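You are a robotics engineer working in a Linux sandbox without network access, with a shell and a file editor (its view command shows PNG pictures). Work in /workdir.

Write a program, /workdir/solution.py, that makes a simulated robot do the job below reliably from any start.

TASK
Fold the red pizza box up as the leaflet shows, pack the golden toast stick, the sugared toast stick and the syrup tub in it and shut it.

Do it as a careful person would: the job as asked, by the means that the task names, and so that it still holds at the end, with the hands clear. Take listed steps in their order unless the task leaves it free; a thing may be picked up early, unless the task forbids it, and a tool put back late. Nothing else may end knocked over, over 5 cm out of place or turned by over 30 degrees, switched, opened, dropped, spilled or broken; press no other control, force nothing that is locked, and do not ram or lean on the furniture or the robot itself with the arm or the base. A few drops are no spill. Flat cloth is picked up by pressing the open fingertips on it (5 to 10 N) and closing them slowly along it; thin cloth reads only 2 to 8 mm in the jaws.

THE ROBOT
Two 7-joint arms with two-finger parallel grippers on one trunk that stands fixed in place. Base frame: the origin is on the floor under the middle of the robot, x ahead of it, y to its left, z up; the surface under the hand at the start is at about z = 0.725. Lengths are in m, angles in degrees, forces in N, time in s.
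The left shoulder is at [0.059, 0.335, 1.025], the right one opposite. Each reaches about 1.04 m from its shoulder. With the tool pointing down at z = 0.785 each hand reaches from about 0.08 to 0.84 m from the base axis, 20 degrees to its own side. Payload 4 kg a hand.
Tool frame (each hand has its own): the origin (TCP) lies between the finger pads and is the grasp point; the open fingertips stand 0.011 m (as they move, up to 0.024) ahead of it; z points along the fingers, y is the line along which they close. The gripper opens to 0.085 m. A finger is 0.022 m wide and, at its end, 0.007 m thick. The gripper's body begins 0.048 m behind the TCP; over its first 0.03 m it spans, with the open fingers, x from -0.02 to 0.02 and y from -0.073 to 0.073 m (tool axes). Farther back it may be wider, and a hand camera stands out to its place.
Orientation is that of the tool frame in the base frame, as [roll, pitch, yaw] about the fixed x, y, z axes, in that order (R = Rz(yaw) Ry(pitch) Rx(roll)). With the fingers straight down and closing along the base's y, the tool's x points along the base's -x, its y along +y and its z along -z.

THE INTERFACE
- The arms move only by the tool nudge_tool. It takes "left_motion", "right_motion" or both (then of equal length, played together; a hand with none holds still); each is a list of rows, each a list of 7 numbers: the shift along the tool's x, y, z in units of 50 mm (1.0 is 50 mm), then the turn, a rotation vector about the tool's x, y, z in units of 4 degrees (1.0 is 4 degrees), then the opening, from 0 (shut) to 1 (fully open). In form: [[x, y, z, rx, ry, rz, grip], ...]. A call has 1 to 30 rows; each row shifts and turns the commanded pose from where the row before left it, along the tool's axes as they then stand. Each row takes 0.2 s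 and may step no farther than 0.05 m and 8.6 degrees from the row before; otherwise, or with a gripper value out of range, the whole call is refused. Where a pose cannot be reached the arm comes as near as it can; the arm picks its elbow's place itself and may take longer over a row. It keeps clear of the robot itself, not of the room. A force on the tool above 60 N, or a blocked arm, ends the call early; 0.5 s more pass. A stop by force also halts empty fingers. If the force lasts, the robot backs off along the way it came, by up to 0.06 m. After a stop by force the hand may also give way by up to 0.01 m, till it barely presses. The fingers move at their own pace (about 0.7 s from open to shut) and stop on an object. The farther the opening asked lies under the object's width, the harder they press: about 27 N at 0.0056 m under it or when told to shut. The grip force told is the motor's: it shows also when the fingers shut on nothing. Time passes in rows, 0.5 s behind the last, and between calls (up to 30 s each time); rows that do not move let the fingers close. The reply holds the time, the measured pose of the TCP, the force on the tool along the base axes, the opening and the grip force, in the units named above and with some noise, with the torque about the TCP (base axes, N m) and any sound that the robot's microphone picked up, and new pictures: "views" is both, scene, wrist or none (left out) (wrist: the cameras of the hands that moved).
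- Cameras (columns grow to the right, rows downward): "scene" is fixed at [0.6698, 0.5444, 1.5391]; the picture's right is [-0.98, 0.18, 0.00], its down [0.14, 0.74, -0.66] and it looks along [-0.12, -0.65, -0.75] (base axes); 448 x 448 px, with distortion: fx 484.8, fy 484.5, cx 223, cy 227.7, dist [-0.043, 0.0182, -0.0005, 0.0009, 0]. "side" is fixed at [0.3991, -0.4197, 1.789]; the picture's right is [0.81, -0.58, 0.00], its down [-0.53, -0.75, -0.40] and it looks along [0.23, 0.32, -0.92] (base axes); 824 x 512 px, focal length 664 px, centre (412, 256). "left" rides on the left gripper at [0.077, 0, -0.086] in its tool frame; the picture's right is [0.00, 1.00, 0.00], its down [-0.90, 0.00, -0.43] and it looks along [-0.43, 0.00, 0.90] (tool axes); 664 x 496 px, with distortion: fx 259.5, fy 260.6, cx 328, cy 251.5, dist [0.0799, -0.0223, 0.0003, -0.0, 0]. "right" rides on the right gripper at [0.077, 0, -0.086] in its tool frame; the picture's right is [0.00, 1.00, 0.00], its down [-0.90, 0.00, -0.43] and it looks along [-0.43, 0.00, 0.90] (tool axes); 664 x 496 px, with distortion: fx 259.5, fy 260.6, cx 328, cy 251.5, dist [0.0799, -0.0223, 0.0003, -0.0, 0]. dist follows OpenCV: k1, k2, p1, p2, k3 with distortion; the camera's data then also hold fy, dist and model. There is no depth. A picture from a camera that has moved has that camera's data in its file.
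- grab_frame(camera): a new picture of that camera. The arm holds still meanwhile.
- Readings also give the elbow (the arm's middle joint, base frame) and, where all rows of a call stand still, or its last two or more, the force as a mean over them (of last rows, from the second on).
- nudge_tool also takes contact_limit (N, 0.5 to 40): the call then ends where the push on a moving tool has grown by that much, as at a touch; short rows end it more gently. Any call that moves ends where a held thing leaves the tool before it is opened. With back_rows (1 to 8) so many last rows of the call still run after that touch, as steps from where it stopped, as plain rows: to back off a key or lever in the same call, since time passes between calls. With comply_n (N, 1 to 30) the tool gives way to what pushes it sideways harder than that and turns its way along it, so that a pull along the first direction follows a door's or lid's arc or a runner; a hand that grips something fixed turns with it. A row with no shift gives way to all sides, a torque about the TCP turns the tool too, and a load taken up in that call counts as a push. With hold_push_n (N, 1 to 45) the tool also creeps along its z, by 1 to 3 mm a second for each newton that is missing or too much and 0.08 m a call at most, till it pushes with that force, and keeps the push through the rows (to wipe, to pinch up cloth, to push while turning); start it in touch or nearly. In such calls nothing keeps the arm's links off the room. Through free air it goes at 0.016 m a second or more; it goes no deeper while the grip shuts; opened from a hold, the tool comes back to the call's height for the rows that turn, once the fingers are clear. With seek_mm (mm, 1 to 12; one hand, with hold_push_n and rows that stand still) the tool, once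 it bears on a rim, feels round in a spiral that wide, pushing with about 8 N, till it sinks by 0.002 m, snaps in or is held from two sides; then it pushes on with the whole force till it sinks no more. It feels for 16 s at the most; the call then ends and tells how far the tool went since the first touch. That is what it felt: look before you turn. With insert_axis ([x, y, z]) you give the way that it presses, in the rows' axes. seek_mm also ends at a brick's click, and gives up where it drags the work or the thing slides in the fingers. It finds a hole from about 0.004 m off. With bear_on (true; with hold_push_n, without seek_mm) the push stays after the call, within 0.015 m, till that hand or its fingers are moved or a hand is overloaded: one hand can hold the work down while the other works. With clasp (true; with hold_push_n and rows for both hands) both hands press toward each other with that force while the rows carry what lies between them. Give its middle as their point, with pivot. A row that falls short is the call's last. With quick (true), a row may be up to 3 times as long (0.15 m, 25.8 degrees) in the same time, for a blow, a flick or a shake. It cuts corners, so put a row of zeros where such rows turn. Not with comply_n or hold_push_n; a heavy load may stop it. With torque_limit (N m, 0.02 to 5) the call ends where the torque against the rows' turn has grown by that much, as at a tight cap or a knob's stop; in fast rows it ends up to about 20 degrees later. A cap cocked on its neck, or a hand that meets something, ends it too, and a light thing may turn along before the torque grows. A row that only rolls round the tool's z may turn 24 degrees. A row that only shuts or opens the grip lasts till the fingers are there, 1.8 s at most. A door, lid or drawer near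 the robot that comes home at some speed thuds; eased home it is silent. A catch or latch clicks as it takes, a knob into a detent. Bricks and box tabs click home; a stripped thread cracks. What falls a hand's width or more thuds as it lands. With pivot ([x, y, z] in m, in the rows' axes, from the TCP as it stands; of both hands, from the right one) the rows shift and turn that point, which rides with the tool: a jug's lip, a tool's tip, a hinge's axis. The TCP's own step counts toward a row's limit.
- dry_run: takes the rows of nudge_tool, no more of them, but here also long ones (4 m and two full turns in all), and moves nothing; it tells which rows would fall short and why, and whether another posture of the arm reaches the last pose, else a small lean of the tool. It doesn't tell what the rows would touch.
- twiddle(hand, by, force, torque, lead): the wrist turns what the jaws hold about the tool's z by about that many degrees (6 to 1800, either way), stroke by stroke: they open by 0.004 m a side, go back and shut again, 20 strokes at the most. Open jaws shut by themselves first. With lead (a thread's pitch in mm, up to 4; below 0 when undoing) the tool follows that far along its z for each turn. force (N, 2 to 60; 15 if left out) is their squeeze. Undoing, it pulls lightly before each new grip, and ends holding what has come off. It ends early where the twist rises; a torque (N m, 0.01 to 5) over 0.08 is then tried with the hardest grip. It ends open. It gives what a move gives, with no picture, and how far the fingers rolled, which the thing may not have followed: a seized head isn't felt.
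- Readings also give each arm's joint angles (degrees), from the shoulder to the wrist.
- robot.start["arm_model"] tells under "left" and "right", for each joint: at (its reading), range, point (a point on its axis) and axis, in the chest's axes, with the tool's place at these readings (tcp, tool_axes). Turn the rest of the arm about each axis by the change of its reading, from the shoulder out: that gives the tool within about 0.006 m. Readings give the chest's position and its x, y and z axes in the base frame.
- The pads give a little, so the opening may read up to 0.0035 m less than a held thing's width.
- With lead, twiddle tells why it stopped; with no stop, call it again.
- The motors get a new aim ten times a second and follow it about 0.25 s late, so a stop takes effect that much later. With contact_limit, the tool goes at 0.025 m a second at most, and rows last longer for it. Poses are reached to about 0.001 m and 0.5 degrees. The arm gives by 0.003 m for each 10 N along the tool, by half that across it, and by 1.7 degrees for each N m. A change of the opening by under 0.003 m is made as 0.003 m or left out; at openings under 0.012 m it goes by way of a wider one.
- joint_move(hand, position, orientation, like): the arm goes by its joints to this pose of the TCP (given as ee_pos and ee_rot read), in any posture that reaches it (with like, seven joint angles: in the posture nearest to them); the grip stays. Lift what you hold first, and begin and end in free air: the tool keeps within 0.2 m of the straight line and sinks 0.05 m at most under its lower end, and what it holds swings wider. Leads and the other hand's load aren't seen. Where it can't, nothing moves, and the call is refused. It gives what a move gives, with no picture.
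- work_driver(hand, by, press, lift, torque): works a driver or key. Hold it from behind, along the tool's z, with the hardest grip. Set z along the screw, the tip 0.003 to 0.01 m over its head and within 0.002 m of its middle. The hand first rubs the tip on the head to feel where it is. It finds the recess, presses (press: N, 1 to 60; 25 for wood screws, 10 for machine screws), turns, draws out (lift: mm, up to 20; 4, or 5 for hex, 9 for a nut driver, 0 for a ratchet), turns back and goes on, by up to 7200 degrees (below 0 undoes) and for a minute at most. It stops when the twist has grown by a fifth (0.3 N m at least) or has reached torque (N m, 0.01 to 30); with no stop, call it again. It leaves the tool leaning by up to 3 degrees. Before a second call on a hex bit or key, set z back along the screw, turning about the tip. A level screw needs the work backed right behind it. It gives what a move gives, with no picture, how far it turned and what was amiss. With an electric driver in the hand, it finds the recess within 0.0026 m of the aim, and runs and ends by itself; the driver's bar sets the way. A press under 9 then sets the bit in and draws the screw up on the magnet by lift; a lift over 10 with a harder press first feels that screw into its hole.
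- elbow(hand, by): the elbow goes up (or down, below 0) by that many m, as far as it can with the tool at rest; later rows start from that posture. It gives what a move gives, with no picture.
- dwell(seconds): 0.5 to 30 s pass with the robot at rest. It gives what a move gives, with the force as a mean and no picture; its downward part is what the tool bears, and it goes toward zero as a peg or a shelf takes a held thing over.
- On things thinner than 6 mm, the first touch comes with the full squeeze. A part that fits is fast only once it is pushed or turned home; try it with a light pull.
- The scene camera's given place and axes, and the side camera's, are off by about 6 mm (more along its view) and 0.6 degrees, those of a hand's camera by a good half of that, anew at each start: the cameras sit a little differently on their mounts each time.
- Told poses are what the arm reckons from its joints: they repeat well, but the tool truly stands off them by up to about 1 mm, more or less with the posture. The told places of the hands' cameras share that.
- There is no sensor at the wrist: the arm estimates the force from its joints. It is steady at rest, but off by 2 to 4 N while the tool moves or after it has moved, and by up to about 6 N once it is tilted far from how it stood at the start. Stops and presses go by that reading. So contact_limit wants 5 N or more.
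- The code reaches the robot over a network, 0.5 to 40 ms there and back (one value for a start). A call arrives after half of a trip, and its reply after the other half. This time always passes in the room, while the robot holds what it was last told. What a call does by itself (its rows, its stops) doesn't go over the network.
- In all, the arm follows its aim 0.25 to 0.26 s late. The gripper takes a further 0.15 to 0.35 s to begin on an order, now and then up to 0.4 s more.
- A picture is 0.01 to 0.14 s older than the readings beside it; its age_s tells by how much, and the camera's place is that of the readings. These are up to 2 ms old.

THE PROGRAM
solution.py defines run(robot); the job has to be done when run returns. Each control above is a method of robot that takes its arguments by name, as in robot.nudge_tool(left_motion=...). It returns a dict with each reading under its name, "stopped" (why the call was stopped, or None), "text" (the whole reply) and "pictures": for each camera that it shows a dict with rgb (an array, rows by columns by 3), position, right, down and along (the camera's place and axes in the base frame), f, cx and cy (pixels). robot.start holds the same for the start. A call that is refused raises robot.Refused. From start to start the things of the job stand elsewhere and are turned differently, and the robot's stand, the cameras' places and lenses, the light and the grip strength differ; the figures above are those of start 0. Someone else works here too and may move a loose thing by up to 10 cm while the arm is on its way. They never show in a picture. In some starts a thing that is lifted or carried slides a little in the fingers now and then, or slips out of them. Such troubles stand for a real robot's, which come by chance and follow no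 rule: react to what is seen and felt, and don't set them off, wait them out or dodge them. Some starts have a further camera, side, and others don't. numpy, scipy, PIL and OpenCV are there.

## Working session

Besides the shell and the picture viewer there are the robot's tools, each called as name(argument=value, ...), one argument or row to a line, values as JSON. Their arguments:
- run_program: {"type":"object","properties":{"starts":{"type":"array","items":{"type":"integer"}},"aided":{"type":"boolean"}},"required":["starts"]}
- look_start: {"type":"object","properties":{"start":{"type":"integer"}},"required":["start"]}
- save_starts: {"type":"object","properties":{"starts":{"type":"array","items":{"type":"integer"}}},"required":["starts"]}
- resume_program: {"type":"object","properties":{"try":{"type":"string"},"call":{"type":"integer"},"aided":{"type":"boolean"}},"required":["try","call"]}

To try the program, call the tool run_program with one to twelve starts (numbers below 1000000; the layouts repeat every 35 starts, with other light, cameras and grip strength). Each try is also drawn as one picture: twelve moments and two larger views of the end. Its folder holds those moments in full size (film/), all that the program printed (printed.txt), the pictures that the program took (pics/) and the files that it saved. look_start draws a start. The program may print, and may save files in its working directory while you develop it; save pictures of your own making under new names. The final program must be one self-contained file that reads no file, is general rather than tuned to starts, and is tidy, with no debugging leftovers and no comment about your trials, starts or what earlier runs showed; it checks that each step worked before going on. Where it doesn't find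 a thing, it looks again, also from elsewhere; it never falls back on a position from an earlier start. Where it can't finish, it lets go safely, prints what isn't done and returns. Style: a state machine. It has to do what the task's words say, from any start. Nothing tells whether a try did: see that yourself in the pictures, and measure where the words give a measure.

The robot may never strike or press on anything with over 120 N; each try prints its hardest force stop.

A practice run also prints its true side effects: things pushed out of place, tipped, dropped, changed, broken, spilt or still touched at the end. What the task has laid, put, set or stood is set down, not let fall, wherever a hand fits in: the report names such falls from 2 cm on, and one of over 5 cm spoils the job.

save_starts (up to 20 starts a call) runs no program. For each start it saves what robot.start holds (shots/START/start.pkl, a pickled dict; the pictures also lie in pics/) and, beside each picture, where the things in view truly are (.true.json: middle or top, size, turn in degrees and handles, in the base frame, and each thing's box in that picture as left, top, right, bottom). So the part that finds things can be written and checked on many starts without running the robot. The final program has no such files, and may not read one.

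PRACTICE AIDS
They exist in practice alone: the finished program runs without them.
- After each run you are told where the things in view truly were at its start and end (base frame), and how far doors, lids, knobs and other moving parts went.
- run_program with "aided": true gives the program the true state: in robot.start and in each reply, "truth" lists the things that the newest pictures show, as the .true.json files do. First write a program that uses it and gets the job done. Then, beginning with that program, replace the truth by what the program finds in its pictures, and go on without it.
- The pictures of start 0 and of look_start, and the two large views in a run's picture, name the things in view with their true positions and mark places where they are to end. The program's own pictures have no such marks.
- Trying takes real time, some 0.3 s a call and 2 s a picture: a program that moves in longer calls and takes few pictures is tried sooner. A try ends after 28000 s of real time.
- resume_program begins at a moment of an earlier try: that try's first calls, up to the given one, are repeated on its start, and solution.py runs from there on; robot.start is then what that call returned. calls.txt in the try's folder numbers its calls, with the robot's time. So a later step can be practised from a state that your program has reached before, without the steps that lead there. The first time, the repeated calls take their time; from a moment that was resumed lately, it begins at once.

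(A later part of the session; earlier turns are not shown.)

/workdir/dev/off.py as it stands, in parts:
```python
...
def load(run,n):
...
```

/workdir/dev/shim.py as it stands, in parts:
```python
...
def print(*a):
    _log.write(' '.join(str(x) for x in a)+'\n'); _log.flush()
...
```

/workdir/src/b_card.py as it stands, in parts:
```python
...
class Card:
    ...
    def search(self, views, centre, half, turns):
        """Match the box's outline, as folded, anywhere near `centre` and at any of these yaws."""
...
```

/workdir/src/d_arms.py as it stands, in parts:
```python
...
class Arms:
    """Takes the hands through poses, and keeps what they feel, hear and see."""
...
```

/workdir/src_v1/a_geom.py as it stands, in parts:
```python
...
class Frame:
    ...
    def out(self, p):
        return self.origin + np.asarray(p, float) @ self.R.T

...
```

```bash
cd /workdir && cat dev/build.py; cat dev/s; cat dev/shim.py 2>/dev/null | head -120; ls dev; ls runs/081_start127/pics | tail -30; tail -75 runs/081_start127/calls.txt | tr '\n' ';'
```

```text
#!/usr/bin/env python3
"""build.py final | build.py [stop=state] [resume=run:call]"""
import sys,glob
o=dict(a.split('=') for a in sys.argv[1:] if '=' in a)
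src=''.join(open(f).read() for f in sorted(glob.glob('/workdir/src/*.py')))
if 'final' not in sys.argv:
    blob,n=None,0
    src=src.replace('        if contrast < least:','        self.contrast=contrast\n        if contrast < least:')
    if 'resume' in o:
        r,n=o['resume'].split(':'); n=int(n); blob=open(glob.glob(f'/workdir/runs/{r}*/job_{n:03d}.pkl')[0],'rb').read()
    src+=open('/workdir/dev/shim.py').read()+f"\nSTOP_AT={o.get('stop')!r}\nRESUME_N={n}\nRESUME={blob!r}\n"
if 'extra' in o: src+=open(o['extra']).read()
compile(src,'s','exec'); open('/workdir/solution.py','w').write(src)
#!/usr/bin/env python3
"""summary of runs: states, and anything odd"""
import sys,glob,re
for pat in sys.argv[1:]:
  for d in sorted(glob.glob(f'/workdir/runs/{pat}*')):
    print('---',d.split('/')[-1]); line=''
    for l in open(d+'/log.txt'):
        l=re.sub(' +',' ',l.strip()).split('; the commanded')[0]; odd=False
        m=re.match(r'== (\w+) @ (\d+)',l)
        if m: line+=f' {m.group(1).split("_")[-1][:5]}@{m.group(2)}'; continue
        if l.startswith('['):
            F=[float(x) for f in re.findall(r'F\[([^\]]*)\]',l) for x in f.split()]
            odd='ELBOW' in l or ' Q [' in l or max(map(abs,F),default=0)>46 or re.search(r'tilt ([3-9]|\d\d)',l)
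        elif l.startswith('SEE'):
            e=re.search(r'err (\S+) (\S+) (\S+)',l); f,mi=map(int,re.search(r'\((\d+), (\d+)\)',l).groups())
            odd='BAD' in l or mi>f/3 or (e and 'sides' in line+seen_ and (max(abs(float(e.group(1))),abs(float(e.group(2))))>4.5 or abs(float(e.group(3)))>1.5)) or any(abs(int(a)-int(b))>12 for a,b in re.findall(r'=(-?\d+)\((-?\d+)\)',l))
        elif l.startswith('FOOD'):
            e=re.search(r'err (\S+) (\S+)',l); odd='False' in l or (e and max(abs(float(e.group(1))),abs(float(e.group(2))))>4.5)
        else: odd=not ('click, click' in l or ('left the tool' in l and l.startswith('!!')))
        seen_=globals().get('seen_','') if 'surve' not in line else ''
        if odd:
            if line: print(line); seen_+=line; line=''
            print('    ',l[:210])


# ======================= dev shim (not part of the final program)
import builtins, pickle, itertools, traceback, time, os
from scipy.spatial import cKDTree
np.set_printoptions(precision=1, suppress=True, linewidth=200)
_log = open('log.txt', 'w')
def print(*a):
    _log.write(' '.join(str(x) for x in a)+'\n'); _log.flush()
def _boxes(w):
    g=w/85; t=tip_ahead(w); w=w/2; k=63+10*g
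    B=[(-11,11,w,w+7,t-12,t),(-11,11,w,w+14,t-40,t-12),(-19,19,w+3,w+24,t-55,t-36),(-19,19,10,(w+24+k)/2,-45,t-50),(-19,19,10,k,-72,-42)]
    B+= [(a,b,-d,-c,e,f) for a,b,c,d,e,f in B]
    B+=[(-20,20,-38,38,-80,-48),(-40,40,-40,40,-260,-80),(-50,50,-50,50,-350,-260),(-60,-35,-23,23,-125,-85),(60,100,-20,20,-118,-82),(35,85,-46,46,-165,-128)]
    return B
_C={}
def _cl(w):
    w=round(w/8.5)*8.5
    if w not in _C:
        P=[]
        for a,b,c,d,e,f in _boxes(w):
            G=np.array(list(itertools.product(*[np.linspace(u,v,max(2,int((v-u)/8)+2)) for u,v in((a,b),(c,d),(e,f))])))
            G=G[(G[:,0]==a)|(G[:,0]==b)|(G[:,1]==c)|(G[:,1]==d)|(G[:,2]==e)|(G[:,2]==f)]
            if (a,b,c,d) in((-40,40,-40,40),(-50,50,-50,50)): G[:,:2]*=(b/np.maximum(np.hypot(G[:,0],G[:,1]),b))[:,None]
            P.append(G)
        P=np.vstack(P); _C[w]=(P,cKDTree(P))
    return _C[w]
def _gap(a,b):
    if np.linalg.norm(a.p-b.p)>300: return 99,None,None
    A,T=_cl(a.width); B,_=_cl(b.width)
    d,i=T.query((B@b.R.T+b.p-a.p)@a.R,distance_upper_bound=30); j=d.argmin()
    return (round(d[j]),A[i[j]].round(),B[j].round()) if np.isfinite(d[j]) else (30,None,None)
_AB={'front wall':'FW','wall top':'WT','inner wall':'IW','back wall':'BW','lid':'L','flap':'LF','left side':'LS','right side':'RS','left wing':'LW','right wing':'RW','left front ear':'LFE','right front ear':'RFE','left back ear':'LBE','right back ear':'RBE'}
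class _Proxy:
    def __init__(s, r, n0=0): s.r=r; s.start=r.start; s.Refused=r.Refused; s.n=n0; s.T={}; s.job=None; s.note(r.start)
    def note(s, res):
        s.fresh={}
        for t in res.get('truth') or []:
            n=t['name'].replace('red pizza box','').strip().replace('lid wing','wing').replace('lid flap','flap') or 'box'; s.T[n]=s.fresh[n]=t
    def __getattr__(s, name):
        def call(**kw):
            res=getattr(s.r,name)(**kw); s.n+=1; s.note(res); s.last=res
            extra=[l for l in res['text'].split('\n') if l and not l.startswith(('t:','left_','right_','chest','left joints','right joints','hardest','stops so'))]
            if extra and name!='grab_frame': print('   !!',s.n,extra)
            return res
        return call
    def tline(s, only=None):
        T=s.fresh; out=[]
        if 'box' in T: t=T['box']; out.append('%.0f %.0f %.0f'%(t['centre'][0]*1000,t['centre'][1]*1000,t['yaw']%360)+(' tilt %s'%t['tilt'] if t['tilt'] else ''))
        return ' '.join(out+[f"{a}={T[n]['now']:.0f}" for n,a in _AB.items() if n in T and 'now' in T[n] and abs(T[n]['now'])>0.6])
_rows=Arms.rows_through
def _rows2(self,*a):
    path=_rows(self,*a); n=min(30,len(path)-1)
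    g=min((_gap(*path[i]) for i in sorted({*range(1,n+1,3),n})),key=lambda v:v[0])
    if g[0]<11: print('   GAP',self.robot.n+1,*g)
    self._path=path[:n+1]
    return path
Arms.rows_through=_rows2
_go=Arms.go
def _go2(self,left=(),right=(),**kw):
    import sys
    fr=sys._getframe(1); names=[]
    while fr and len(names)<2:
        if fr.f_code.co_name not in('move','_go2','_view2'): names.append(fr.f_code.co_name)
        fr=fr.f_back
    try: _go(self,left,right,**kw)
    finally:
        P=self.robot; F=P.job.card.frame; o=[]
        for h,w in zip(HANDS,(left,right)):
            if len(w):
                m=self.measured(h); q=np.round(self.reading[h+'_joint angles']).astype(int); ez=self.reading[h+'_elbow'][2]
                o.append(f"{h[0]} {F.into(m.tip()).round(0)} e{((m.p-self.aim[h].p)@F.R).round(0)} F{(self.force(h)@F.R).round(0)} w{self.opening(h):.0f}/{self.squeeze(h):.0f}"+(f' ELBOW {ez} {q}' if ez<1.12 else f' Q {q}' if abs(q[6])>165 or abs(q[5])>108 or abs(q[4])>160 else ''))
        def chain(h,pose):
            w=pose.p-309*pose.R[:,2]; e=1000*np.array(self.reading[h+'_elbow'])
            return np.linspace(e,w,16),np.linspace(w,pose.p-100*pose.R[:,2],11)
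        (fl,hl),(fr_,hr)=chain('left',self.measured('left')),chain('right',self.measured('right'))
        dist=lambda A,B: np.linalg.norm(A[:,None]-B[None],axis=2).min()
        d=min(dist(fl,fr_),dist(fl,hr),dist(hl,fr_))
        if d<160: print(f'   ARM {P.n} {d:.0f}',[round(x) for x in (dist(fl,fr_),dist(fl,hr),dist(hl,fr_))],fl[0],fl[-1],fr_[0],fr_[-1])
        if names[0]!='view': print(f" [{P.n}] {self.reading['t']:.0f}s {'<'.join(names)}",' | '.join(o).replace('. ',' ').replace('.]',']'),'||',P.tline())
Arms.go=_go2
_view=Arms.view
def _view2(self,camera):
    v=_view(self,camera); P=self.robot
    v.tag=P.n; v.name=camera
    pickle.dump((dict(P.job.card.state),P.fresh,{k:m.copy() for k,m in self.mounts.items()}),open(f'view_{P.n:03d}_{camera}.pkl','wb'))
    return v
Arms.view=_view2
_measure=Card.measure
def _measure2(self,view,folds):
    t0=time.process_time(); ok=_measure(self,view,folds); T=_P.fresh; s=self.state; e=''
    if 'box' in T:
        t=T['box']; e='err %.1f %.1f %.1f'%(s['x']-t['centre'][0]*1000,s['y']-t['centre'][1]*1000,wrap(s['yaw']-t['yaw']))
    print(f"  SEE {view.tag} {view.name} {'ok' if ok else 'BAD'} {tuple(map(int,self.agreement(view)))} at {s['x']:.0f} {s['y']:.0f} {s['yaw']%360:.1f}",e,' '.join(f"{_AB[n]}={s[n]:.0f}"+(f"({T[n]['now']:.0f})" if n in T else '') for n in folds),'%.1fs'%(time.process_time()-t0))
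    return ok
Card.measure=_measure2
_fit=Card.fit
def _fit2(self,views,*a,**k):
    _fit(self,views,*a,**k)
    if k.get('mounts'): print('  CAL',[tuple(map(int,self.agreement(v))) for v in views],[m.round(1).tolist() for m in k['mounts']])
Card.fit=_fit2
_find=Food.find
def _find2(self,view,area,halves,least):
    ok=_find(self,view,area,halves,least); t=_P.fresh.get(self.name); e=''
    if ok and t: e='err %.1f %.1f %.1f z %.0f'%(*(self.frame.origin[:2]-np.array(t['centre'][:2])*1000),wrap(2*(self.frame.yaw-t['yaw']))/2,t['centre'][2]*1000-725)
    print(f"  FOOD {view.tag} {self.name} {halves} {ok} c={self.contrast:.2f} floor {self.floor}",self.frame.origin[:2] if ok else '',e)
    return ok
Food.find=_find2
def _run_states(self):
    while self.state:
        name=self.state.__name__
        print(f'== {name} @ {_P.n} t={self.arms.reading["t"]:.0f}')
        fr=lambda f: f and (*f.origin[:2],f.yaw)
        pickle.dump(dict(state=name,card=dict(self.card.state),slate=fr(self.slate),work=fr(self.work_place),turn=self.turning_place,attempts=dict(self.attempts),mounts=self.arms.mounts,clicks=self.arms.clicks,
            aim={h:(p.p,p.bearing,p.lean,p.width) for h,p in self.arms.aim.items()},food=[(fr(f.frame),f.floor,f.packed) for f in self.food],model=_P.start['arm_model']),open(f'job_{_P.n:03d}.pkl','wb'))
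        if name==STOP_AT: return
        one=self.state
        def once():
            self.next=one(); return None
        once.__name__=name
b
build.py
caltest.py
cam.py
clear.py
e1.py
e10.py
e11.py
e12.py
e13.py
e2.py
e3.py
e4.py
e5.py
e6.py
e7.py
e8.py
e9.py
errs.py
final_v1.py
fitk.py
ftest.py
gap.py
hand.py
kin.py
l
lens.py
lens2.py
lib0.py
lib1.py
lib2.py
log.sh
mk.sh
mtest.py
off.py
ops.py
prepry.py
r
s
sh
sheet.py
shim.py
show.py
stest.py
sub.py
suntest.py
topdown.py
x_back.py
x_drop.py
x_slide.py
354_left.json
354_left.png
358_left.json
358_left.png
370_left.json
370_left.png
376_left.json
376_left.png
381_left.json
381_left.png
384_left.json
384_left.png
391_left.json
391_left.png
398_left.json
398_left.png
403_left.json
403_left.png
406_left.json
406_left.png
413_left.json
413_left.png
419_left.json
419_left.png
423_right.json
423_right.png
439_right.json
439_right.png
444_right.json
444_right.png
321 625.3 s nudge_tool;322 626.5 s nudge_tool;323 630.1 s nudge_tool;324 630.8 s nudge_tool;325 630.9 s grab_frame;326 633.2 s nudge_tool;327 636.0 s nudge_tool;328 636.9 s nudge_tool;329 639.1 s nudge_tool;330 639.9 s nudge_tool;331 639.9 s grab_frame;332 641.1 s nudge_tool;333 643.5 s nudge_tool;334 644.2 s nudge_tool;335 644.2 s grab_frame;336 647.0 s nudge_tool;337 647.8 s nudge_tool;338 647.8 s grab_frame;339 648.6 s nudge_tool;340 652.1 s nudge_tool;341 654.3 s nudge_tool;342 656.2 s nudge_tool;343 660.7 s nudge_tool;344 662.1 s nudge_tool;345 662.2 s grab_frame;346 664.8 s nudge_tool;347 666.1 s nudge_tool;348 668.9 s nudge_tool;349 669.8 s nudge_tool;350 672.1 s nudge_tool;351 672.8 s nudge_tool;352 672.9 s grab_frame;353 674.1 s nudge_tool;354 676.5 s nudge_tool;355 677.2 s nudge_tool;356 677.2 s grab_frame;357 678.6 s nudge_tool;358 679.4 s nudge_tool;359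 679.4 s grab_frame;360 680.2 s nudge_tool;361 683.7 s nudge_tool;362 686.2 s nudge_tool;363 687.3 s nudge_tool;364 692.0 s nudge_tool;365 692.8 s nudge_tool;366 692.8 s grab_frame;367 695.3 s nudge_tool;368 697.6 s nudge_tool;369 698.6 s nudge_tool;370 702.3 s nudge_tool;371 703.1 s nudge_tool;372 703.1 s grab_frame;373 704.4 s nudge_tool;374 709.0 s nudge_tool;375 709.7 s nudge_tool;376 709.7 s grab_frame;377 712.9 s nudge_tool;378 717.1 s nudge_tool;379 718.8 s nudge_tool;380 721.5 s nudge_tool;381 727.4 s nudge_tool;382 729.3 s nudge_tool;383 732.1 s nudge_tool;384 733.8 s nudge_tool;385 734.7 s nudge_tool;386 740.1 s nudge_tool;387 742.6 s nudge_tool;388 743.5 s nudge_tool;389 747.9 s nudge_tool;390 748.6 s nudge_tool;391 748.7 s grab_frame;392 750.0 s nudge_tool;393 751.3 s nudge_tool;394 752.0 s nudge_tool;395 752.1 s grab_frame;
```

```bash
cd /workdir && cp solution.py dev/final_v2.py && cp -r src src_v2 && python3 dev/build.py && sed -n 120,200p dev/shim.py; cat dev/show.py; sed -n 300,325p runs/081_start127/calls.txt | tr '\n' ';'
```

```text
        once.__name__=name
        self.next=None; self.state=once; depth=sum(self.attempts.values())
        try: self.state=one; self.state=one()
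        except Snag as snag:
            print(f'SNAG {name}: {snag}'); self.attempt('getting past snags',12); self.let_go()
Job.run=_run_states
def run(robot):
    global _P
    _P=_Proxy(robot, RESUME_N)
    try:
        d=pickle.loads(RESUME) if RESUME else None
        if d: _P.start=dict(robot.start,arm_model=d['model'])
        job=_P.job=Job(_P)
        if d:
            fr=lambda t: t and Frame(*t)
            job.state=getattr(job,d['state']); job.card.state.update(d['card']); job.slate=fr(d['slate']); job.work_place=fr(d['work']); job.attempts.update(d['attempts']); job.turning_place=d['turn']
            job.arms.mounts=d['mounts']; job.arms.clicks=d['clicks']; job.arms.aim={h:Pose(*a) for h,a in d['aim'].items()}
            for f,(a,b,c) in zip(job.food,d['food']): f.frame,f.floor,f.packed=fr(a),b,c
        try: job.run(); print('DONE' if not job.state else 'STOPPED AT', job.state and job.state.__name__)
        except (Trouble, robot.Refused) as t:
            print('TROUBLE',t); job.let_go(); print(job.undone())
    except Exception: print(traceback.format_exc())
    builtins.print(open('log.txt').read().strip().split('\n')[-1])
_gauge=Job.gauge
def _gauge2(self,food):
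    r=_gauge(self,food); t=_P.fresh.get(food.name)
    print('  GAUGE',r,'floor %.0f'%food.floor,t and 'err %.1f %.1f %.1f z %.0f tilt %s'%(*(food.frame.origin[:2]-np.array(t['centre'][:2])*1000),wrap(2*(food.frame.yaw-t['yaw']))/2,t['centre'][2]*1000-725,t.get('tilt')))
    return r
Job.gauge=_gauge2
exec(open('/workdir/dev/off.py').read())
ims=[]
for a in sys.argv[1:]:
    if ':' in a: run,a=a.split(':')
    v,c,t,T=load(run,int(a)); t.fit([v],reaches=(4,3,2)); print(a,t.agreement(v)); im=draw(t,v); cv2.putText(im,a,(10,40),0,1.3,(255,255,255),3); ims.append(im)
tile(ims,2 if len(ims)<5 else 3,900 if len(ims)<5 else 640)
300 585.9 s nudge_tool;301 589.5 s nudge_tool;302 590.8 s nudge_tool;303 597.4 s nudge_tool;304 598.3 s nudge_tool;305 599.0 s nudge_tool;306 599.1 s grab_frame;307 601.9 s nudge_tool;308 605.5 s nudge_tool;309 606.2 s nudge_tool;310 606.2 s grab_frame;311 608.8 s nudge_tool;312 609.6 s nudge_tool;313 609.6 s grab_frame;314 610.4 s nudge_tool;315 613.9 s nudge_tool;316 616.2 s nudge_tool;317 617.0 s nudge_tool;318 619.3 s nudge_tool;319 621.8 s nudge_tool;320 622.5 s nudge_tool;321 625.3 s nudge_tool;322 626.5 s nudge_tool;323 630.1 s nudge_tool;324 630.8 s nudge_tool;325 630.9 s grab_frame;
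```

run_program(
  starts=[127,134],
  aided=true,
)

```text
start 127: the program ran to its end; ended at 741 s after 389 calls; force stops 0; side effects: none; picture: runs/082_start127/film.png
truly, at the start (base frame, m): red pizza box middle [0.661, -0.177, 0.726], turned 158.0 degrees; golden toast stick middle [0.487, 0.059, 0.743], turned 40.0 degrees; red pizza box inside top [0.661, -0.178, 0.728], turned 158.0 degrees; sugared toast stick middle [0.451, 0.107, 0.743], turned 31.0 degrees; syrup tub middle [0.413, 0.159, 0.747], turned 36.0 degrees; purple straw middle [0.62, 0.35, 0.8], turned 0.0 degrees; serving slate middle [0.448, 0.111, 0.729], turned 36.0 degrees; yellow straw middle [0.67, 0.35, 0.8], turned 0.0 degrees; red pizza box right back ear middle [0.527, -0.238, 0.726], turned to 0.0 degrees (shut 90.0, open 0.0); red pizza box right side middle [0.566, -0.139, 0.726], turned to -0.0 degrees (shut 90.0, open 0.0); green straw middle [0.72, 0.35, 0.8], turned 0.0 degrees; red pizza box back wall middle [0.621, -0.276, 0.726], turned to -0.0 degrees (shut 90.0, open 0.0); red pizza box right lid wing middle [0.497, -0.34, 0.726], turned to 0.0 degrees (shut 90.0, open 0.0); straw holder middle [0.67, 0.35, 0.741], turned 0.0 degrees; purple straw cap middle [0.605, 0.42, 0.735], turned -90.0 degrees; red pizza box lid middle [0.583, -0.371, 0.726], turned to 0.0 degrees (shut 90.0, open 0.0)
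truly, at the end (base frame, m): red pizza box middle [0.516, -0.129, 0.726], turned 178.0 degrees; golden toast stick middle [0.564, -0.132, 0.738], turned 87.0 degrees; red pizza box inside top [0.516, -0.13, 0.728], turned 178.0 degrees; sugared toast stick middle [0.521, -0.128, 0.738], turned 88.0 degrees; syrup tub middle [0.477, -0.127, 0.742], turned 123.0 degrees; red pizza box lid middle [0.516, -0.135, 0.777], turned to 92.1 degrees (shut 90.0, open 0.0); red pizza box right lid wing middle [0.446, -0.13, 0.758], turned to 96.3 degrees (shut 90.0, open 0.0); red pizza box wall top middle [0.518, -0.05, 0.778], turned to 88.5 degrees (shut 90.0, open 0.0); red pizza box right side middle [0.439, -0.126, 0.752], turned to 89.3 degrees (shut 90.0, open 0.0); serving slate middle [0.448, 0.111, 0.729], turned 36.0 degrees; red pizza box right back ear middle [0.465, -0.206, 0.752], turned to 89.5 degrees (shut 90.0, open 0.0); red pizza box lid flap middle [0.518, -0.058, 0.756], turned to 87.7 degrees (shut 90.0, open 0.0); red pizza box right front ear middle [0.471, -0.049, 0.752], turned to 89.6 degrees (shut 90.0, open 0.0); red pizza box back wall middle [0.514, -0.211, 0.752], turned to 88.1 degrees (shut 90.0, open 0.0); red pizza box inner wall middle [0.518, -0.054, 0.752], turned to 90.7 degrees (shut 90.0, open 0.0); red pizza box front wall middle [0.518, -0.047, 0.752], turned to 89.4 degrees (shut 90.0, open 0.0)
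truly, parts that move: red pizza box right back ear turns from 90 (shut) to 0 (open) degrees: 0 at the start, -25.8 to 161.1 on the way, 89.5 at the end; red pizza box right side turns from 90 (shut) to 0 (open) degrees: -0 at the start, -0 to 145.5 on the way, 89.3 at the end; red pizza box back wall turns from 90 (shut) to 0 (open) degrees: -0 at the start, -1 to 90.6 on the way, 88.1 at the end; red pizza box right lid wing turns from 90 (shut) to 0 (open) degrees: 0 at the start, 0 to 164.7 on the way, 96.3 at the end; red pizza box lid turns from 90 (shut) to 0 (open) degrees: 0 at the start, -0.4 to 92.1 on the way, 92.1 at the end; red pizza box right front ear turns from 90 (shut) to 0 (open) degrees: -0 at the start, -25.9 to 153.4 on the way, 89.6 at the end; red pizza box left back ear turns from 90 (shut) to 0 (open) degrees: 0 at the start, -13.8 to 150 on the way, 89.5 at the end; red pizza box left side turns from 90 (shut) to 0 (open) degrees: -0 at the start, -0 to 141.3 on the way, 89.6 at the end
DONE None

start 134: the program ran to its end; ended at 762 s after 415 calls; force stops 0; side effects: box stick plain broken; picture: runs/082_start134/film.png
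truly, at the start (base frame, m): red pizza box middle [0.573, -0.261, 0.726], turned 118.0 degrees; golden toast stick middle [0.65, 0.071, 0.743], turned 70.0 degrees; red pizza box inside top [0.571, -0.262, 0.728], turned 118.0 degrees; sugared toast stick middle [0.596, 0.096, 0.743], turned 61.0 degrees; syrup tub middle [0.536, 0.123, 0.747], turned 66.0 degrees; purple straw middle [0.57, 0.25, 0.8], turned 0.0 degrees; yellow straw middle [0.62, 0.25, 0.8], turned 0.0 degrees; green straw middle [0.67, 0.25, 0.8], turned 0.0 degrees; red pizza box back wall middle [0.478, -0.311, 0.726], turned to -0.0 degrees (shut 90.0, open 0.0); red pizza box right back ear middle [0.431, -0.221, 0.726], turned to 0.0 degrees (shut 90.0, open 0.0); straw holder middle [0.62, 0.25, 0.741], turned 0.0 degrees; red pizza box right side middle [0.525, -0.171, 0.726], turned to -0.0 degrees (shut 90.0, open 0.0); purple straw cap middle [0.555, 0.32, 0.735], turned -90.0 degrees; serving slate middle [0.591, 0.098, 0.729], turned 66.0 degrees; red pizza box lid middle [0.388, -0.359, 0.726], turned to 0.0 degrees (shut 90.0, open 0.0); red pizza box right lid wing middle [0.342, -0.28, 0.726], turned to 0.0 degrees (shut 90.0, open 0.0)
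truly, at the end (base frame, m): red pizza box middle [0.514, -0.077, 0.726], turned 178.0 degrees; golden toast stick middle [0.561, -0.078, 0.738], turned 87.0 degrees; red pizza box inside top [0.514, -0.079, 0.728], turned 178.0 degrees; sugared toast stick middle [0.519, -0.075, 0.738], turned 88.0 degrees; syrup tub middle [0.476, -0.077, 0.742], turned 154.0 degrees; red pizza box lid middle [0.514, -0.084, 0.778], turned to 92.1 degrees (shut 90.0, open 0.0); purple straw middle [0.57, 0.25, 0.8], turned 0.0 degrees; red pizza box right lid wing middle [0.445, -0.079, 0.758], turned to 96.6 degrees (shut 90.0, open 0.0); red pizza box wall top middle [0.517, 0.001, 0.778], turned to 87.2 degrees (shut 90.0, open 0.0); red pizza box right side middle [0.438, -0.075, 0.752], turned to 89.2 degrees (shut 90.0, open 0.0); red pizza box right back ear middle [0.464, -0.154, 0.752], turned to 89.4 degrees (shut 90.0, open 0.0); red pizza box lid flap middle [0.517, -0.007, 0.757], turned to 87.6 degrees (shut 90.0, open 0.0); red pizza box back wall middle [0.512, -0.16, 0.752], turned to 87.7 degrees (shut 90.0, open 0.0); red pizza box right front ear middle [0.47, 0.003, 0.752], turned to 89.6 degrees (shut 90.0, open 0.0); yellow straw middle [0.62, 0.25, 0.8], turned 0.0 degrees; red pizza box inner wall middle [0.517, -0.003, 0.753], turned to 92.0 degrees (shut 90.0, open 0.0)
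truly, parts that move: red pizza box back wall turns from 90 (shut) to 0 (open) degrees: -0 at the start, -1.3 to 90.5 on the way, 87.7 at the end; red pizza box right back ear turns from 90 (shut) to 0 (open) degrees: 0 at the start, -22.9 to 157.1 on the way, 89.4 at the end; red pizza box right side turns from 90 (shut) to 0 (open) degrees: -0 at the start, -0 to 144.5 on the way, 89.2 at the end; red pizza box lid turns from 90 (shut) to 0 (open) degrees: 0 at the start, -1.1 to 92.1 on the way, 92.1 at the end; red pizza box right lid wing turns from 90 (shut) to 0 (open) degrees: 0 at the start, 0 to 165.2 on the way, 96.6 at the end; red pizza box left back ear turns from 90 (shut) to 0 (open) degrees: 0 at the start, -16.4 to 151.7 on the way, 89.5 at the end; red pizza box left side turns from 90 (shut) to 0 (open) degrees: -0 at the start, -0 to 142.1 on the way, 89.8 at the end; red pizza box left lid wing turns from 90 (shut) to 0 (open) degrees: 0 at the start, 0 to 161.9 on the way, 91.5 at the end
DONE None
```

```bash
cd /workdir && awk '/== pack/{f=1} /== shut/{f=0} f' runs/082_start134/log.txt | cut -c1-230 | sed 's/||.*//' | head -110
```

```text
== pack @ 324 t=615
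 [325] 618s rise<station l [  90 -229  200] e[0 0 0] F[-1  2  0] w0/29 | r [ 43 147 230] e[0 0 0] F[ 0 -0  0] w85/0 
 [326] 621s station<spot l [ -64 -233  170] e[0 0 0] F[1 1 0] w85/0 | r [173 344 260] e[-1 -0  0] F[ 0 -1  0] w0/31 
  FOOD 328 golden toast stick [100  60] True c=0.57 floor 8.0 [651.4  71.5] err 1.4 0.5 0.0 z 18
 [329] 624s pick<pack l [-133 -156   73] e[-0  0  0] F[-1  1  0] w41/0 
  FOOD 331 golden toast stick (14, 14) True c=0.34 floor 8.0 [650.9  72.3] err 0.9 1.3 -0.0 z 18
 [332] 625s pick<pack l [-133 -157   42] e[-0  0  1] F[1 1 1] w41/0 
 [333] 629s pick<pack l [-132 -157   11] e[ 0  0 -0] F[ 1 -1  2] w41/0 
   !! 334 ['stopped in row 8 (left hand): the held thing left the tool; the commanded pose is now the measured one']
 [335] 632s pick<pack l [-133 -157   11] e[-0  0  0] F[ 0 -0 -1] w25/0 
 [336] 634s pick<pack l [-133 -157   11] e[-0  0 -0] F[ 0 -0 -0] w24/2 
   !! 337 ['stopped in row 8 (left hand): the held thing left the tool; the commanded pose is now the measured one']
 [338] 637s pick<pack l [-133 -157   11] e[-0  0 -0] F[ 0 -0 -0] w23/1 
   !! 339 ['stopped in row 8 (left hand): the held thing left the tool; the commanded pose is now the measured one']
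 [340] 640s pick<pack l [-133 -157   11] e[-0  0  0] F[ 0 -0 -0] w23/1 
 [341] 643s pick<pack l [-133 -157   11] e[-0  0 -0] F[ 0 -0 -0] w22/5 
 [342] 644s carry<lay l [-132 -157   48] e[ 0 -0  0] F[-0 -0 -0] w22/4 
 [343] 646s carry<lay l [-29  -1  72] e[-1 -1 -0] F[-0  1  0] w22/4 
  SEE 345 left ok (110, 13) at 514 -80 178.2 err -0.2 0.7 0.2  0.2s
 [346] 649s carry<lay l [-28  -1   6] e[-1 -1 -0] F[-1  1  1] w22/5 
 [347] 652s lay<pack l [-28  -1 101] e[-0 -1  1] F[-0 -2 -0] w33/0 
 [348] 653s rise<station l [-28  -1 100] e[-0 -1  0] F[ 0 -2 -0] w33/0 | r [172 345 260] e[ 0  0 -0] F[ 0 -1  0] w0/31 
 [349] 655s station<pack l [ -0 -40 130] e[-0 -0  0] F[ 1  1 -1] w85/0 | r [173 345 260] e[ 0 -0  0] F[ 0 -1  0] w0/31 
  SEE 351 left ok (148, 0) at 514 -81 178.3 err 0.5 0.5 0.3  0.3s
  FOOD 351 golden toast stick (66, 66) True c=0.53 floor 3.0 [542.2 -79.9] err 0.2 2.1 0.4 z 13
== pack @ 351 t=656
 [352] 657s rise<station l [  1 -41 130] e[ 0  0 -0] F[ 1  2 -1] w85/0 | r [175 345 260] e[0 0 0] F[ 0 -1  0] w0/31 
 [353] 659s station<spot l [ -63 -233  170] e[ 0 -0  0] F[-0  2  0] w85/0 | r [174 345 260] e[-1  1  0] F[ 1 -1  0] w0/31 
  FOOD 355 sugared toast stick [100  60] True c=0.45 floor 8.0 [596.   95.8] err 0.0 -0.2 -0.2 z 18
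 [356] 662s pick<pack l [ -76 -178   72] e[-0  1 -1] F[0 2 2] w41/0 
  FOOD 358 sugared toast stick (14, 14) True c=0.35 floor 8.0 [595.2  95.3] err -0.8 -0.7 0.3 z 18
 [359] 663s pick<pack l [ -75 -178   40] e[-0  1 -1] F[1 1 1] w41/0 
 [360] 667s pick<pack l [ -76 -177   10] e[-0  1 -1] F[1 2 2] w41/0 
 [361] 669s pick<pack l [ -75 -177   10] e[-0  1 -1] F[2 1 2] w26/4 
 [362] 670s carry<lay l [ -75 -178   47] e[ 0  0 -1] F[ 1  1 -1] w26/4 
 [363] 673s carry<lay l [14  1 71] e[-0  1 -1] F[1 1 1] w26/4 
  SEE 365 left ok (115, 16) at 514 -80 178.3 err -0.0 0.7 0.3  0.5s
 [366] 676s carry<lay l [14  1  7] e[-0  1  0] F[1 2 3] w26/4 
 [367] 677s carry<lay l [-5  0  7] e[-0 -0  0] F[ 2 -2  2] w26/4 
 [368] 680s lay<pack l [ -5   1 100] e[-0  1 -0] F[-1  0  0] w33/0 
 [369] 681s rise<station l [-5  1 99] e[-0  1 -1] F[-1  1  0] w33/0 | r [173 346 260] e[0 0 0] F[ 1 -2  1] w0/31 
 [370] 683s station<pack l [ -0 -39 129] e[-0  1 -1] F[-2  1  0] w85/0 | r [174 344 260] e[ 0 -1  0] F[0 0 1] w0/32 
  SEE 372 left ok (148, 0) at 515 -81 178.2 err 0.5 0.4 0.2  0.2s
  FOOD 372 sugared toast stick (66, 66) True c=0.90 floor 3.0 [518.6 -78.8] err -0.4 0.2 0.6 z 13
== pack @ 372 t=684
 [373] 685s rise<station l [  0 -40 129] e[0 0 0] F[-1  1  0] w85/0 | r [175 344 260] e[0 0 0] F[0 0 1] w0/32 
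 [374] 687s station<spot l [ -63 -233  171] e[ 0 -0  1] F[0 2 0] w85/0 | r [174 345 260] e[-0 -0  0] F[0 0 1] w0/31 
  FOOD 376 syrup tub [100  60] True c=0.78 floor 8.0 [537.  121.8] err 1.0 -1.2 89.0 z 22
 [377] 689s pick<pack l [ -16 -202   72] e[ 0  1 -1] F[1 0 1] w60/0 
  FOOD 379 syrup tub (14, 14) True c=0.83 floor 8.0 [536.3 121.7] err 0.3 -1.3 89.0 z 22
 [380] 691s pick<pack l [ -15 -202   41] e[ 0  1 -0] F[1 1 1] w60/0 
 [381] 694s pick<pack l [ -16 -203   10] e[-0  0 -1] F[-1  2  2] w60/0 
 [382] 696s pick<pack l [ -16 -203   11] e[-0  0 -0] F[ 0  2 -2] w46/22 
 [383] 698s carry<lay l [ -15 -203   47] e[ 1 -0 -1] F[-0 -0  0] w46/22 
 [384] 702s carry<lay l [36  1 72] e[-1  1 -0] F[ 0  0 -1] w46/22 
  SEE 386 left ok (129, 6) at 514 -81 178.3 err -0.0 -0.4 0.3  0.2s
 [387] 705s carry<lay l [37  1  6] e[ 0  1 -1] F[-1  0  3] w46/22 
 [388] 708s lay<pack l [ 37  -1 100] e[-0 -1 -0] F[-0  2  1] w52/0 
 [389] 708s rise<station l [ 37  -0 100] e[-0 -0 -0] F[-0  1  1] w52/0 | r [173 344 260] e[0 0 0] F[-0 -1  1] w0/32 
 [390] 712s station<pack l [ -0 -40 130] e[-0  0 -0] F[1 1 2] w85/0 | r [173 344 260] e[-0 -0  0] F[-0 -1  1] w0/31 
  SEE 392 left ok (148, 0) at 514 -81 178.3 err 0.4 0.3 0.3  0.2s
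  FOOD 392 syrup tub (66, 66) True c=1.54 floor 3.0 [475.7 -80.7] err -0.3 -0.7 24.3 z 17
== pack @ 392 t=713
```

```bash
cd /workdir && for d in runs/0[5-8]*; do [ -f $d/log.txt ] || continue; python3 - "$d" <<'E'
import sys,re
d=sys.argv[1]; out=[]; cur=None
for l in open(d+'/log.txt'):
    m=re.search(r'FOOD \d+ (\w+).*\(14, 14\)',l)
    if m: out.append('|'+m.group(1)[:3]); continue
    if 'pick<pack' in l:
        m=re.search(r'w(\d+)/(\d+)',l)
        if m.group(1) not in('41','60','42','40','59','61'): out.append(m.group(0))
    if '!!' in l and 'left the tool' in l and out: out.append('!')
if out: print(d[5:],' '.join(out))
E
done; grep -h -A12 '"golden toast stick"' shots/2[0-2][0-9]/pics/*scene.true.json 2>/dev/null | head -0; python3 - <<'E'
import json,glob,collections
c=collections.Counter()
for f in glob.glob('/workdir/shots/*/pics/*.true.json'):
    T=json.load(open(f))
    T=T if isinstance(T,list) else T.get('things',T)
    for t in T:
        if 'stick' in t['name'] or 'tub' in t['name']: c[t['name'],tuple(t['size'])]+=1
print(c)
E
```

```text
050_start22 |gol w26/5 |sug w26/7 |syr w45/17
050_start31 |gol w26/6 |sug w26/9 |syr w45/18
050_start6 |gol w26/6 ! |sug w26/6 |syr w45/16
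050_start7 |gol w26/6 |sug w26/8 |syr w45/17
050_start8 |gol w26/6 |sug w26/6 |syr w46/19
052_start7 |gol w26/6 |gol |gol |gol |gol |gol
054_start7 |gol w26/6 w26/8 |sug w26/5 |sug w26/6 w26/6 |syr w45/18 |syr w45/18
055_start7 |gol
056_start14 |gol w26/4 |sug w26/5 |syr w44/21
056_start15 |gol w26/3 |sug w26/4 |syr w45/19
056_start16 |gol w26/2 w26/4 |sug |sug ! w26/3 |syr w46/17
056_start17 |gol w26/8 |sug w26/4 |syr w45/17
061_start10 |gol w26/4 |sug w26/3 |syr w45/18
061_start11 |gol w26/3 |sug w26/4 |syr w39/0 w38/0 w37/0 w36/0 w35/0 w34/0 w33/0 |syr w45/20
061_start13 |gol w26/2 |sug w26/2 |syr w45/20
061_start18 |gol w26/3 |sug w26/5 |syr w46/18
061_start19 |gol w26/4 |sug w26/4 |syr w46/17
061_start21 |gol w26/3 |sug w26/3 |syr w45/16
062_start27 |gol w26/4 |sug w26/7 ! |sug w26/3 |syr w45/17
062_start29 |gol w26/4 |sug ! w25/0 w24/1 w24/3 |syr w46/19
062_start30 |gol ! w26/1 w26/4 |sug w26/3 |syr w45/18
062_start32 |gol w26/4 |sug |sug w26/4 |syr w45/18
062_start33 |gol w26/3 |sug w26/3 |syr w45/17
065_start33 |gol w26/4 |sug ! w25/0 w25/1 w24/4 |syr w45/18
065_start34 |gol w26/7 |sug w26/5 |syr w45/18
065_start36 |gol w26/2 |sug w25/0 w24/0 w23/0 w22/0 w21/0 w20/0 w19/0 w18/0 w17/0 |sug w26/3 |syr w45/17
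065_start38 |gol w26/3 |sug w26/3 |syr w45/18
065_start39 |gol ! w26/0 ! w24/1 w24/3 |sug |sug ! w26/3 |syr w45/16
065_start40 |gol w26/4 |sug w26/7 |syr w45/19
066_start41 |gol w26/3 |sug w26/5 |syr w45/21
066_start42 |gol w26/3 |sug w29/0 w26/4 |syr w45/18
066_start43 |gol w26/2 |sug w26/2 |syr w46/16
066_start44 |gol ! w25/0 w26/5 |sug w26/3 |syr w45/20
066_start45 |gol ! w26/2 w26/3 |sug ! w26/2 w26/3 |syr w45/20
066_start46 |gol w26/3 |sug w26/4 |syr w45/18
066_start47 |gol w26/4 |sug w26/2 |syr w45/18
066_start48 |gol w26/2 |sug w26/4 |syr w45/17
069_start108 |gol w26/3 |gol ! w26/1 ! w25/1 w24/5 |gol w25/1 w25/1 w24/4 |gol w25/0 w25/2 ! w24/3 |gol w25/0 w24/1 ! w24/3 |gol w26/0 w25/0 w24/4
078_start108 |gol w26/4 |sug w26/4 |syr w45/18
078_start222 |gol w26/2 w26/5 |sug w26/3 |syr w45/20
078_start228 |gol ! w26/2 w26/4 |sug |sug w26/4 |syr w46/18
078_start237 |gol w26/3 |sug ! w25/0 w24/2 w24/2 |syr w45/18
078_start267 |gol ! w26/5 |sug w26/3 |syr w45/17
078_start291 |gol w26/3 |sug w26/3 |syr w45/18
079_start108 |gol w26/3 |gol ! w26/1 ! w25/2 |sug w26/4 |sug w26/4 |syr w45/18
082_start127 |gol ! w24/0 w24/2 w24/3 |sug w26/4 |syr w45/18
082_start134 |gol ! w25/0 w24/2 ! w23/1 ! w23/1 w22/5 |sug w26/4 |syr w46/22
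Counter({('golden toast stick', (0.094, 0.027, 0.02)): 540, ('sugared toast stick', (0.094, 0.027, 0.02)): 540, ('syrup tub', (0.046, 0.046, 0.028)): 540})
```

```bash
cd /workdir && cat > dev/x_grip.py <<'E'
def run(robot):
    import time
    arms=Arms.__new__(Arms); arms.robot=robot; arms.reading=robot.start
    def rd(r): return '%.2f w%.2f f%.2f'%(r['t'],r['left_gripper_width']*1000,r['left_finger_force'])
    def close(w,n=1,polls=14):
        r=robot.nudge_tool(left_motion=[[0,0,0,0,0,0,w/85]]*n)
        o=[rd(r),str(r['stopped'])[:40]]
        for i in range(polls):
            time.sleep(0.06)
            r=robot.grab_frame(camera='left'); o.append(rd(r))
        builtins.print(w,' | '.join(o))
        return r
    r=close(29,3,2)
    builtins.print([t for t in r['truth'] if 'golden' in t['name']])
    r=close(25)
    builtins.print([t for t in r['truth'] if 'golden' in t['name']])
    close(29,3,1); close(25); close(28,3,1); r=close(24)
    builtins.print([t for t in r['truth'] if 'golden' in t['name']])
E
python3 dev/build.py extra=dev/x_grip.py
```

```text
(no output)
```

resume_program(
  try="082_start134",
  call=333,
  aided=true,
)

```text
start 134: the program crashed; ended at 630 s after 2 calls; force stops 0; side effects: none; picture: runs/083_start134/film.png
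truly, at the start (base frame, m): red pizza box middle [0.573, -0.261, 0.726], turned 118.0 degrees; golden toast stick middle [0.65, 0.071, 0.743], turned 70.0 degrees; red pizza box inside top [0.571, -0.262, 0.728], turned 118.0 degrees; sugared toast stick middle [0.596, 0.096, 0.743], turned 61.0 degrees; syrup tub middle [0.536, 0.123, 0.747], turned 66.0 degrees; purple straw middle [0.57, 0.25, 0.8], turned 0.0 degrees; yellow straw middle [0.62, 0.25, 0.8], turned 0.0 degrees; green straw middle [0.67, 0.25, 0.8], turned 0.0 degrees; red pizza box back wall middle [0.478, -0.311, 0.726], turned to -0.0 degrees (shut 90.0, open 0.0); red pizza box right back ear middle [0.431, -0.221, 0.726], turned to 0.0 degrees (shut 90.0, open 0.0); straw holder middle [0.62, 0.25, 0.741], turned 0.0 degrees; red pizza box right side middle [0.525, -0.171, 0.726], turned to -0.0 degrees (shut 90.0, open 0.0); purple straw cap middle [0.555, 0.32, 0.735], turned -90.0 degrees; serving slate middle [0.591, 0.098, 0.729], turned 66.0 degrees; red pizza box lid middle [0.388, -0.359, 0.726], turned to 0.0 degrees (shut 90.0, open 0.0); red pizza box right lid wing middle [0.342, -0.28, 0.726], turned to 0.0 degrees (shut 90.0, open 0.0)
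truly, at the end (base frame, m): red pizza box middle [0.514, -0.081, 0.726], turned 178.0 degrees; golden toast stick middle [0.65, 0.071, 0.743], turned 70.0 degrees; red pizza box inside top [0.514, -0.082, 0.728], turned 178.0 degrees; sugared toast stick middle [0.596, 0.096, 0.743], turned 61.0 degrees; syrup tub middle [0.536, 0.123, 0.747], turned 66.0 degrees; serving slate middle [0.591, 0.098, 0.729], turned 66.0 degrees; red pizza box left front ear middle [0.564, -0.004, 0.752], turned to 89.6 degrees (shut 90.0, open 0.0); red pizza box front wall middle [0.517, 0.001, 0.752], turned to 89.4 degrees (shut 90.0, open 0.0); red pizza box wall top middle [0.517, -0.002, 0.778], turned to 87.3 degrees (shut 90.0, open 0.0); red pizza box inner wall middle [0.517, -0.006, 0.753], turned to 91.9 degrees (shut 90.0, open 0.0); red pizza box left side middle [0.591, -0.084, 0.752], turned to 89.9 degrees (shut 90.0, open 0.0); straw holder middle [0.62, 0.25, 0.741], turned 0.0 degrees; green straw middle [0.67, 0.25, 0.8], turned 0.0 degrees; yellow straw middle [0.62, 0.25, 0.8], turned 0.0 degrees; red pizza box right front ear middle [0.47, -0.001, 0.752], turned to 89.6 degrees (shut 90.0, open 0.0); purple straw middle [0.57, 0.25, 0.8], turned 0.0 degrees
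truly, parts that move: red pizza box back wall turns from 90 (shut) to 0 (open) degrees: -0 at the start, -1.3 to 90.5 on the way, 36.7 at the end; red pizza box right back ear turns from 90 (shut) to 0 (open) degrees: 0 at the start, -22.9 to 157.1 on the way, 90.1 at the end; red pizza box right side turns from 90 (shut) to 0 (open) degrees: -0 at the start, -0 to 144.5 on the way, 89.1 at the end; red pizza box lid turns from 90 (shut) to 0 (open) degrees: 0 at the start, -1.1 to 4.2 on the way, 4.2 at the end; red pizza box right lid wing turns from 90 (shut) to 0 (open) degrees: 0 at the start, 0 to 165.2 on the way, 96.7 at the end; red pizza box left back ear turns from 90 (shut) to 0 (open) degrees: 0 at the start, -16.4 to 151.7 on the way, 86.9 at the end; red pizza box left side turns from 90 (shut) to 0 (open) degrees: -0 at the start, -0 to 142.1 on the way, 89.9 at the end; red pizza box left lid wing turns from 90 (shut) to 0 (open) degrees: 0 at the start, 0 to 161.9 on the way, 91.5 at the end
Traceback (most recent call last):
  File "solution.py", line 1452, in run
    r=close(29,3,2)
  File "solution.py", line 1449, in close
    r=robot.grab_frame(camera='left'); o.append(rd(r))
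                                                ~~^^^
  File "solution.py", line 1443, in rd
    def rd(r): return '%.2f w%.2f f%.2f'%(r['t'],r['left_gripper_width']*1000,r['left_finger_force'])
                                          ~^^^^^
KeyError: 't'
```

```bash
cd /workdir && cat > dev/x_grip.py <<'E'
def run(robot):
    def rd(r): return '%.2f w%.2f f%.2f'%(r['t'],r['left_gripper_width']*1000,r['left_finger_force'])
    def close(w,n=1,polls=4):
        r=robot.nudge_tool(left_motion=[[0,0,0,0,0,0,w/85]]*n)
        o=[rd(r),str(r['stopped'])[:40]]
        for i in range(polls):
            r=robot.dwell(seconds=0.5); o.append(rd(r))
        builtins.print(w,' | '.join(o))
        return r
    def tr():
        r=robot.grab_frame(camera='left'); builtins.print([t for t in r['truth'] if 'golden' in t['name']], list(r), r['text'][:300])
    close(29,3,1); tr()
    close(25); 
    close(29,3,1); close(25); close(28,3,1); close(24); close(27,3,1); close(23); close(26,3,1); close(22)
    tr()
E
python3 dev/build.py extra=dev/x_grip.py
```

```text
(no output)
```

resume_program(
  try="082_start134",
  call=333,
  aided=true,
)

```text
start 134: the program ran to its end; ended at 667 s after 37 calls; force stops 0; side effects: box stick plain broken; box stick plain is still touched; picture: runs/084_start134/film.png
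truly, at the start (base frame, m): red pizza box middle [0.573, -0.261, 0.726], turned 118.0 degrees; golden toast stick middle [0.65, 0.071, 0.743], turned 70.0 degrees; red pizza box inside top [0.571, -0.262, 0.728], turned 118.0 degrees; sugared toast stick middle [0.596, 0.096, 0.743], turned 61.0 degrees; syrup tub middle [0.536, 0.123, 0.747], turned 66.0 degrees; purple straw middle [0.57, 0.25, 0.8], turned 0.0 degrees; yellow straw middle [0.62, 0.25, 0.8], turned 0.0 degrees; green straw middle [0.67, 0.25, 0.8], turned 0.0 degrees; red pizza box back wall middle [0.478, -0.311, 0.726], turned to -0.0 degrees (shut 90.0, open 0.0); red pizza box right back ear middle [0.431, -0.221, 0.726], turned to 0.0 degrees (shut 90.0, open 0.0); straw holder middle [0.62, 0.25, 0.741], turned 0.0 degrees; red pizza box right side middle [0.525, -0.171, 0.726], turned to -0.0 degrees (shut 90.0, open 0.0); purple straw cap middle [0.555, 0.32, 0.735], turned -90.0 degrees; serving slate middle [0.591, 0.098, 0.729], turned 66.0 degrees; red pizza box lid middle [0.388, -0.359, 0.726], turned to 0.0 degrees (shut 90.0, open 0.0); red pizza box right lid wing middle [0.342, -0.28, 0.726], turned to 0.0 degrees (shut 90.0, open 0.0)
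truly, at the end (base frame, m): red pizza box middle [0.514, -0.081, 0.726], turned 178.0 degrees; golden toast stick middle [0.65, 0.071, 0.743], turned 70.0 degrees; red pizza box inside top [0.514, -0.082, 0.728], turned 178.0 degrees; sugared toast stick middle [0.596, 0.096, 0.743], turned 61.0 degrees; syrup tub middle [0.536, 0.123, 0.747], turned 66.0 degrees; serving slate middle [0.591, 0.098, 0.729], turned 66.0 degrees; red pizza box left front ear middle [0.564, -0.004, 0.752], turned to 89.6 degrees (shut 90.0, open 0.0); red pizza box front wall middle [0.517, 0.001, 0.752], turned to 89.4 degrees (shut 90.0, open 0.0); red pizza box wall top middle [0.517, -0.002, 0.778], turned to 87.3 degrees (shut 90.0, open 0.0); red pizza box inner wall middle [0.517, -0.006, 0.753], turned to 91.9 degrees (shut 90.0, open 0.0); red pizza box left side middle [0.591, -0.084, 0.752], turned to 89.9 degrees (shut 90.0, open 0.0); straw holder middle [0.62, 0.25, 0.741], turned 0.0 degrees; green straw middle [0.67, 0.25, 0.8], turned 0.0 degrees; yellow straw middle [0.62, 0.25, 0.8], turned 0.0 degrees; purple straw middle [0.57, 0.25, 0.8], turned 0.0 degrees; red pizza box lid flap middle [0.506, -0.317, 0.878], turned to 54.2 degrees (shut 90.0, open 0.0)
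truly, parts that move: red pizza box back wall turns from 90 (shut) to 0 (open) degrees: -0 at the start, -0 to -0 on the way, -0 at the end; red pizza box right back ear turns from 90 (shut) to 0 (open) degrees: 0 at the start, 0 to 0 on the way, 0 at the end; red pizza box right side turns from 90 (shut) to 0 (open) degrees: -0 at the start, -0 to -0 on the way, -0 at the end; red pizza box lid turns from 90 (shut) to 0 (open) degrees: 0 at the start, 0 to 0 on the way, 0 at the end; red pizza box right lid wing turns from 90 (shut) to 0 (open) degrees: 0 at the start, 0 to 0 on the way, 0 at the end; red pizza box left front ear turns from 90 (shut) to 0 (open) degrees: 89.6 at the start, 89.6 to 89.6 on the way, 89.6 at the end; red pizza box front wall turns from 90 (shut) to 0 (open) degrees: 89.4 at the start, 89.4 to 89.4 on the way, 89.4 at the end; red pizza box wall top turns from 90 (shut) to 0 (open) degrees: 87.3 at the start, 87.3 to 87.3 on the way, 87.3 at the end
29 630.40 w29.10 f0.00 | None | 631.40 w29.10 f0.10
[{'name': 'golden toast stick', 'centre': [0.65, 0.071, 0.743], 'size': [0.094, 0.027, 0.02], 'yaw': 70.0, 'tilt': 0, 'foot_top_z': [0.733, 0.753]}] ['stopped', 'text', 'taken', 'truth', 'pictures'] taken
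25 632.50 w22.70 f27.30 | None | 633.50 w24.80 f0.10 | 634.50 w24.80 f0.00 | 635.50 w24.80 f0.00 | 636.50 w24.80 f0.00
29 638.00 w28.80 f0.00 | None | 639.00 w28.80 f0.10
25 640.20 w24.80 f0.10 | None | 641.20 w24.80 f0.00 | 642.20 w24.80 f0.10 | 643.20 w24.80 f0.10 | 644.20 w24.80 f0.10
28 645.30 w27.50 f0.10 | None | 646.30 w27.50 f0.00
24 647.50 w24.30 f1.70 | None | 648.50 w24.30 f1.10 | 649.50 w24.30 f1.20 | 650.50 w24.30 f1.70 | 651.50 w24.30 f1.40
27 652.60 w27.20 f0.10 | None | 653.60 w27.20 f0.10
23 655.70 w29.60 f1.00 | stopped in row 1 (left hand): the held t | 656.70 w23.20 f0.80 | 657.70 w23.20 f1.10 | 658.70 w23.20 f0.30 | 659.70 w23.20 f1.50
26 660.80 w26.40 f0.10 | None | 661.80 w26.40 f0.10
22 662.70 w22.10 f19.10 | None | 663.70 w30.70 f0.00 | 664.70 w22.70 f1.20 | 665.70 w22.70 f1.60 | 666.70 w22.70 f1.70
[{'name': 'golden toast stick', 'centre': [0.65, 0.071, 0.743], 'size': [0.094, 0.027, 0.02], 'yaw': 70.0, 'tilt': 0, 'foot_top_z': [0.733, 0.753]}] ['stopped', 'text', 'taken', 'truth', 'pictures'] taken
```

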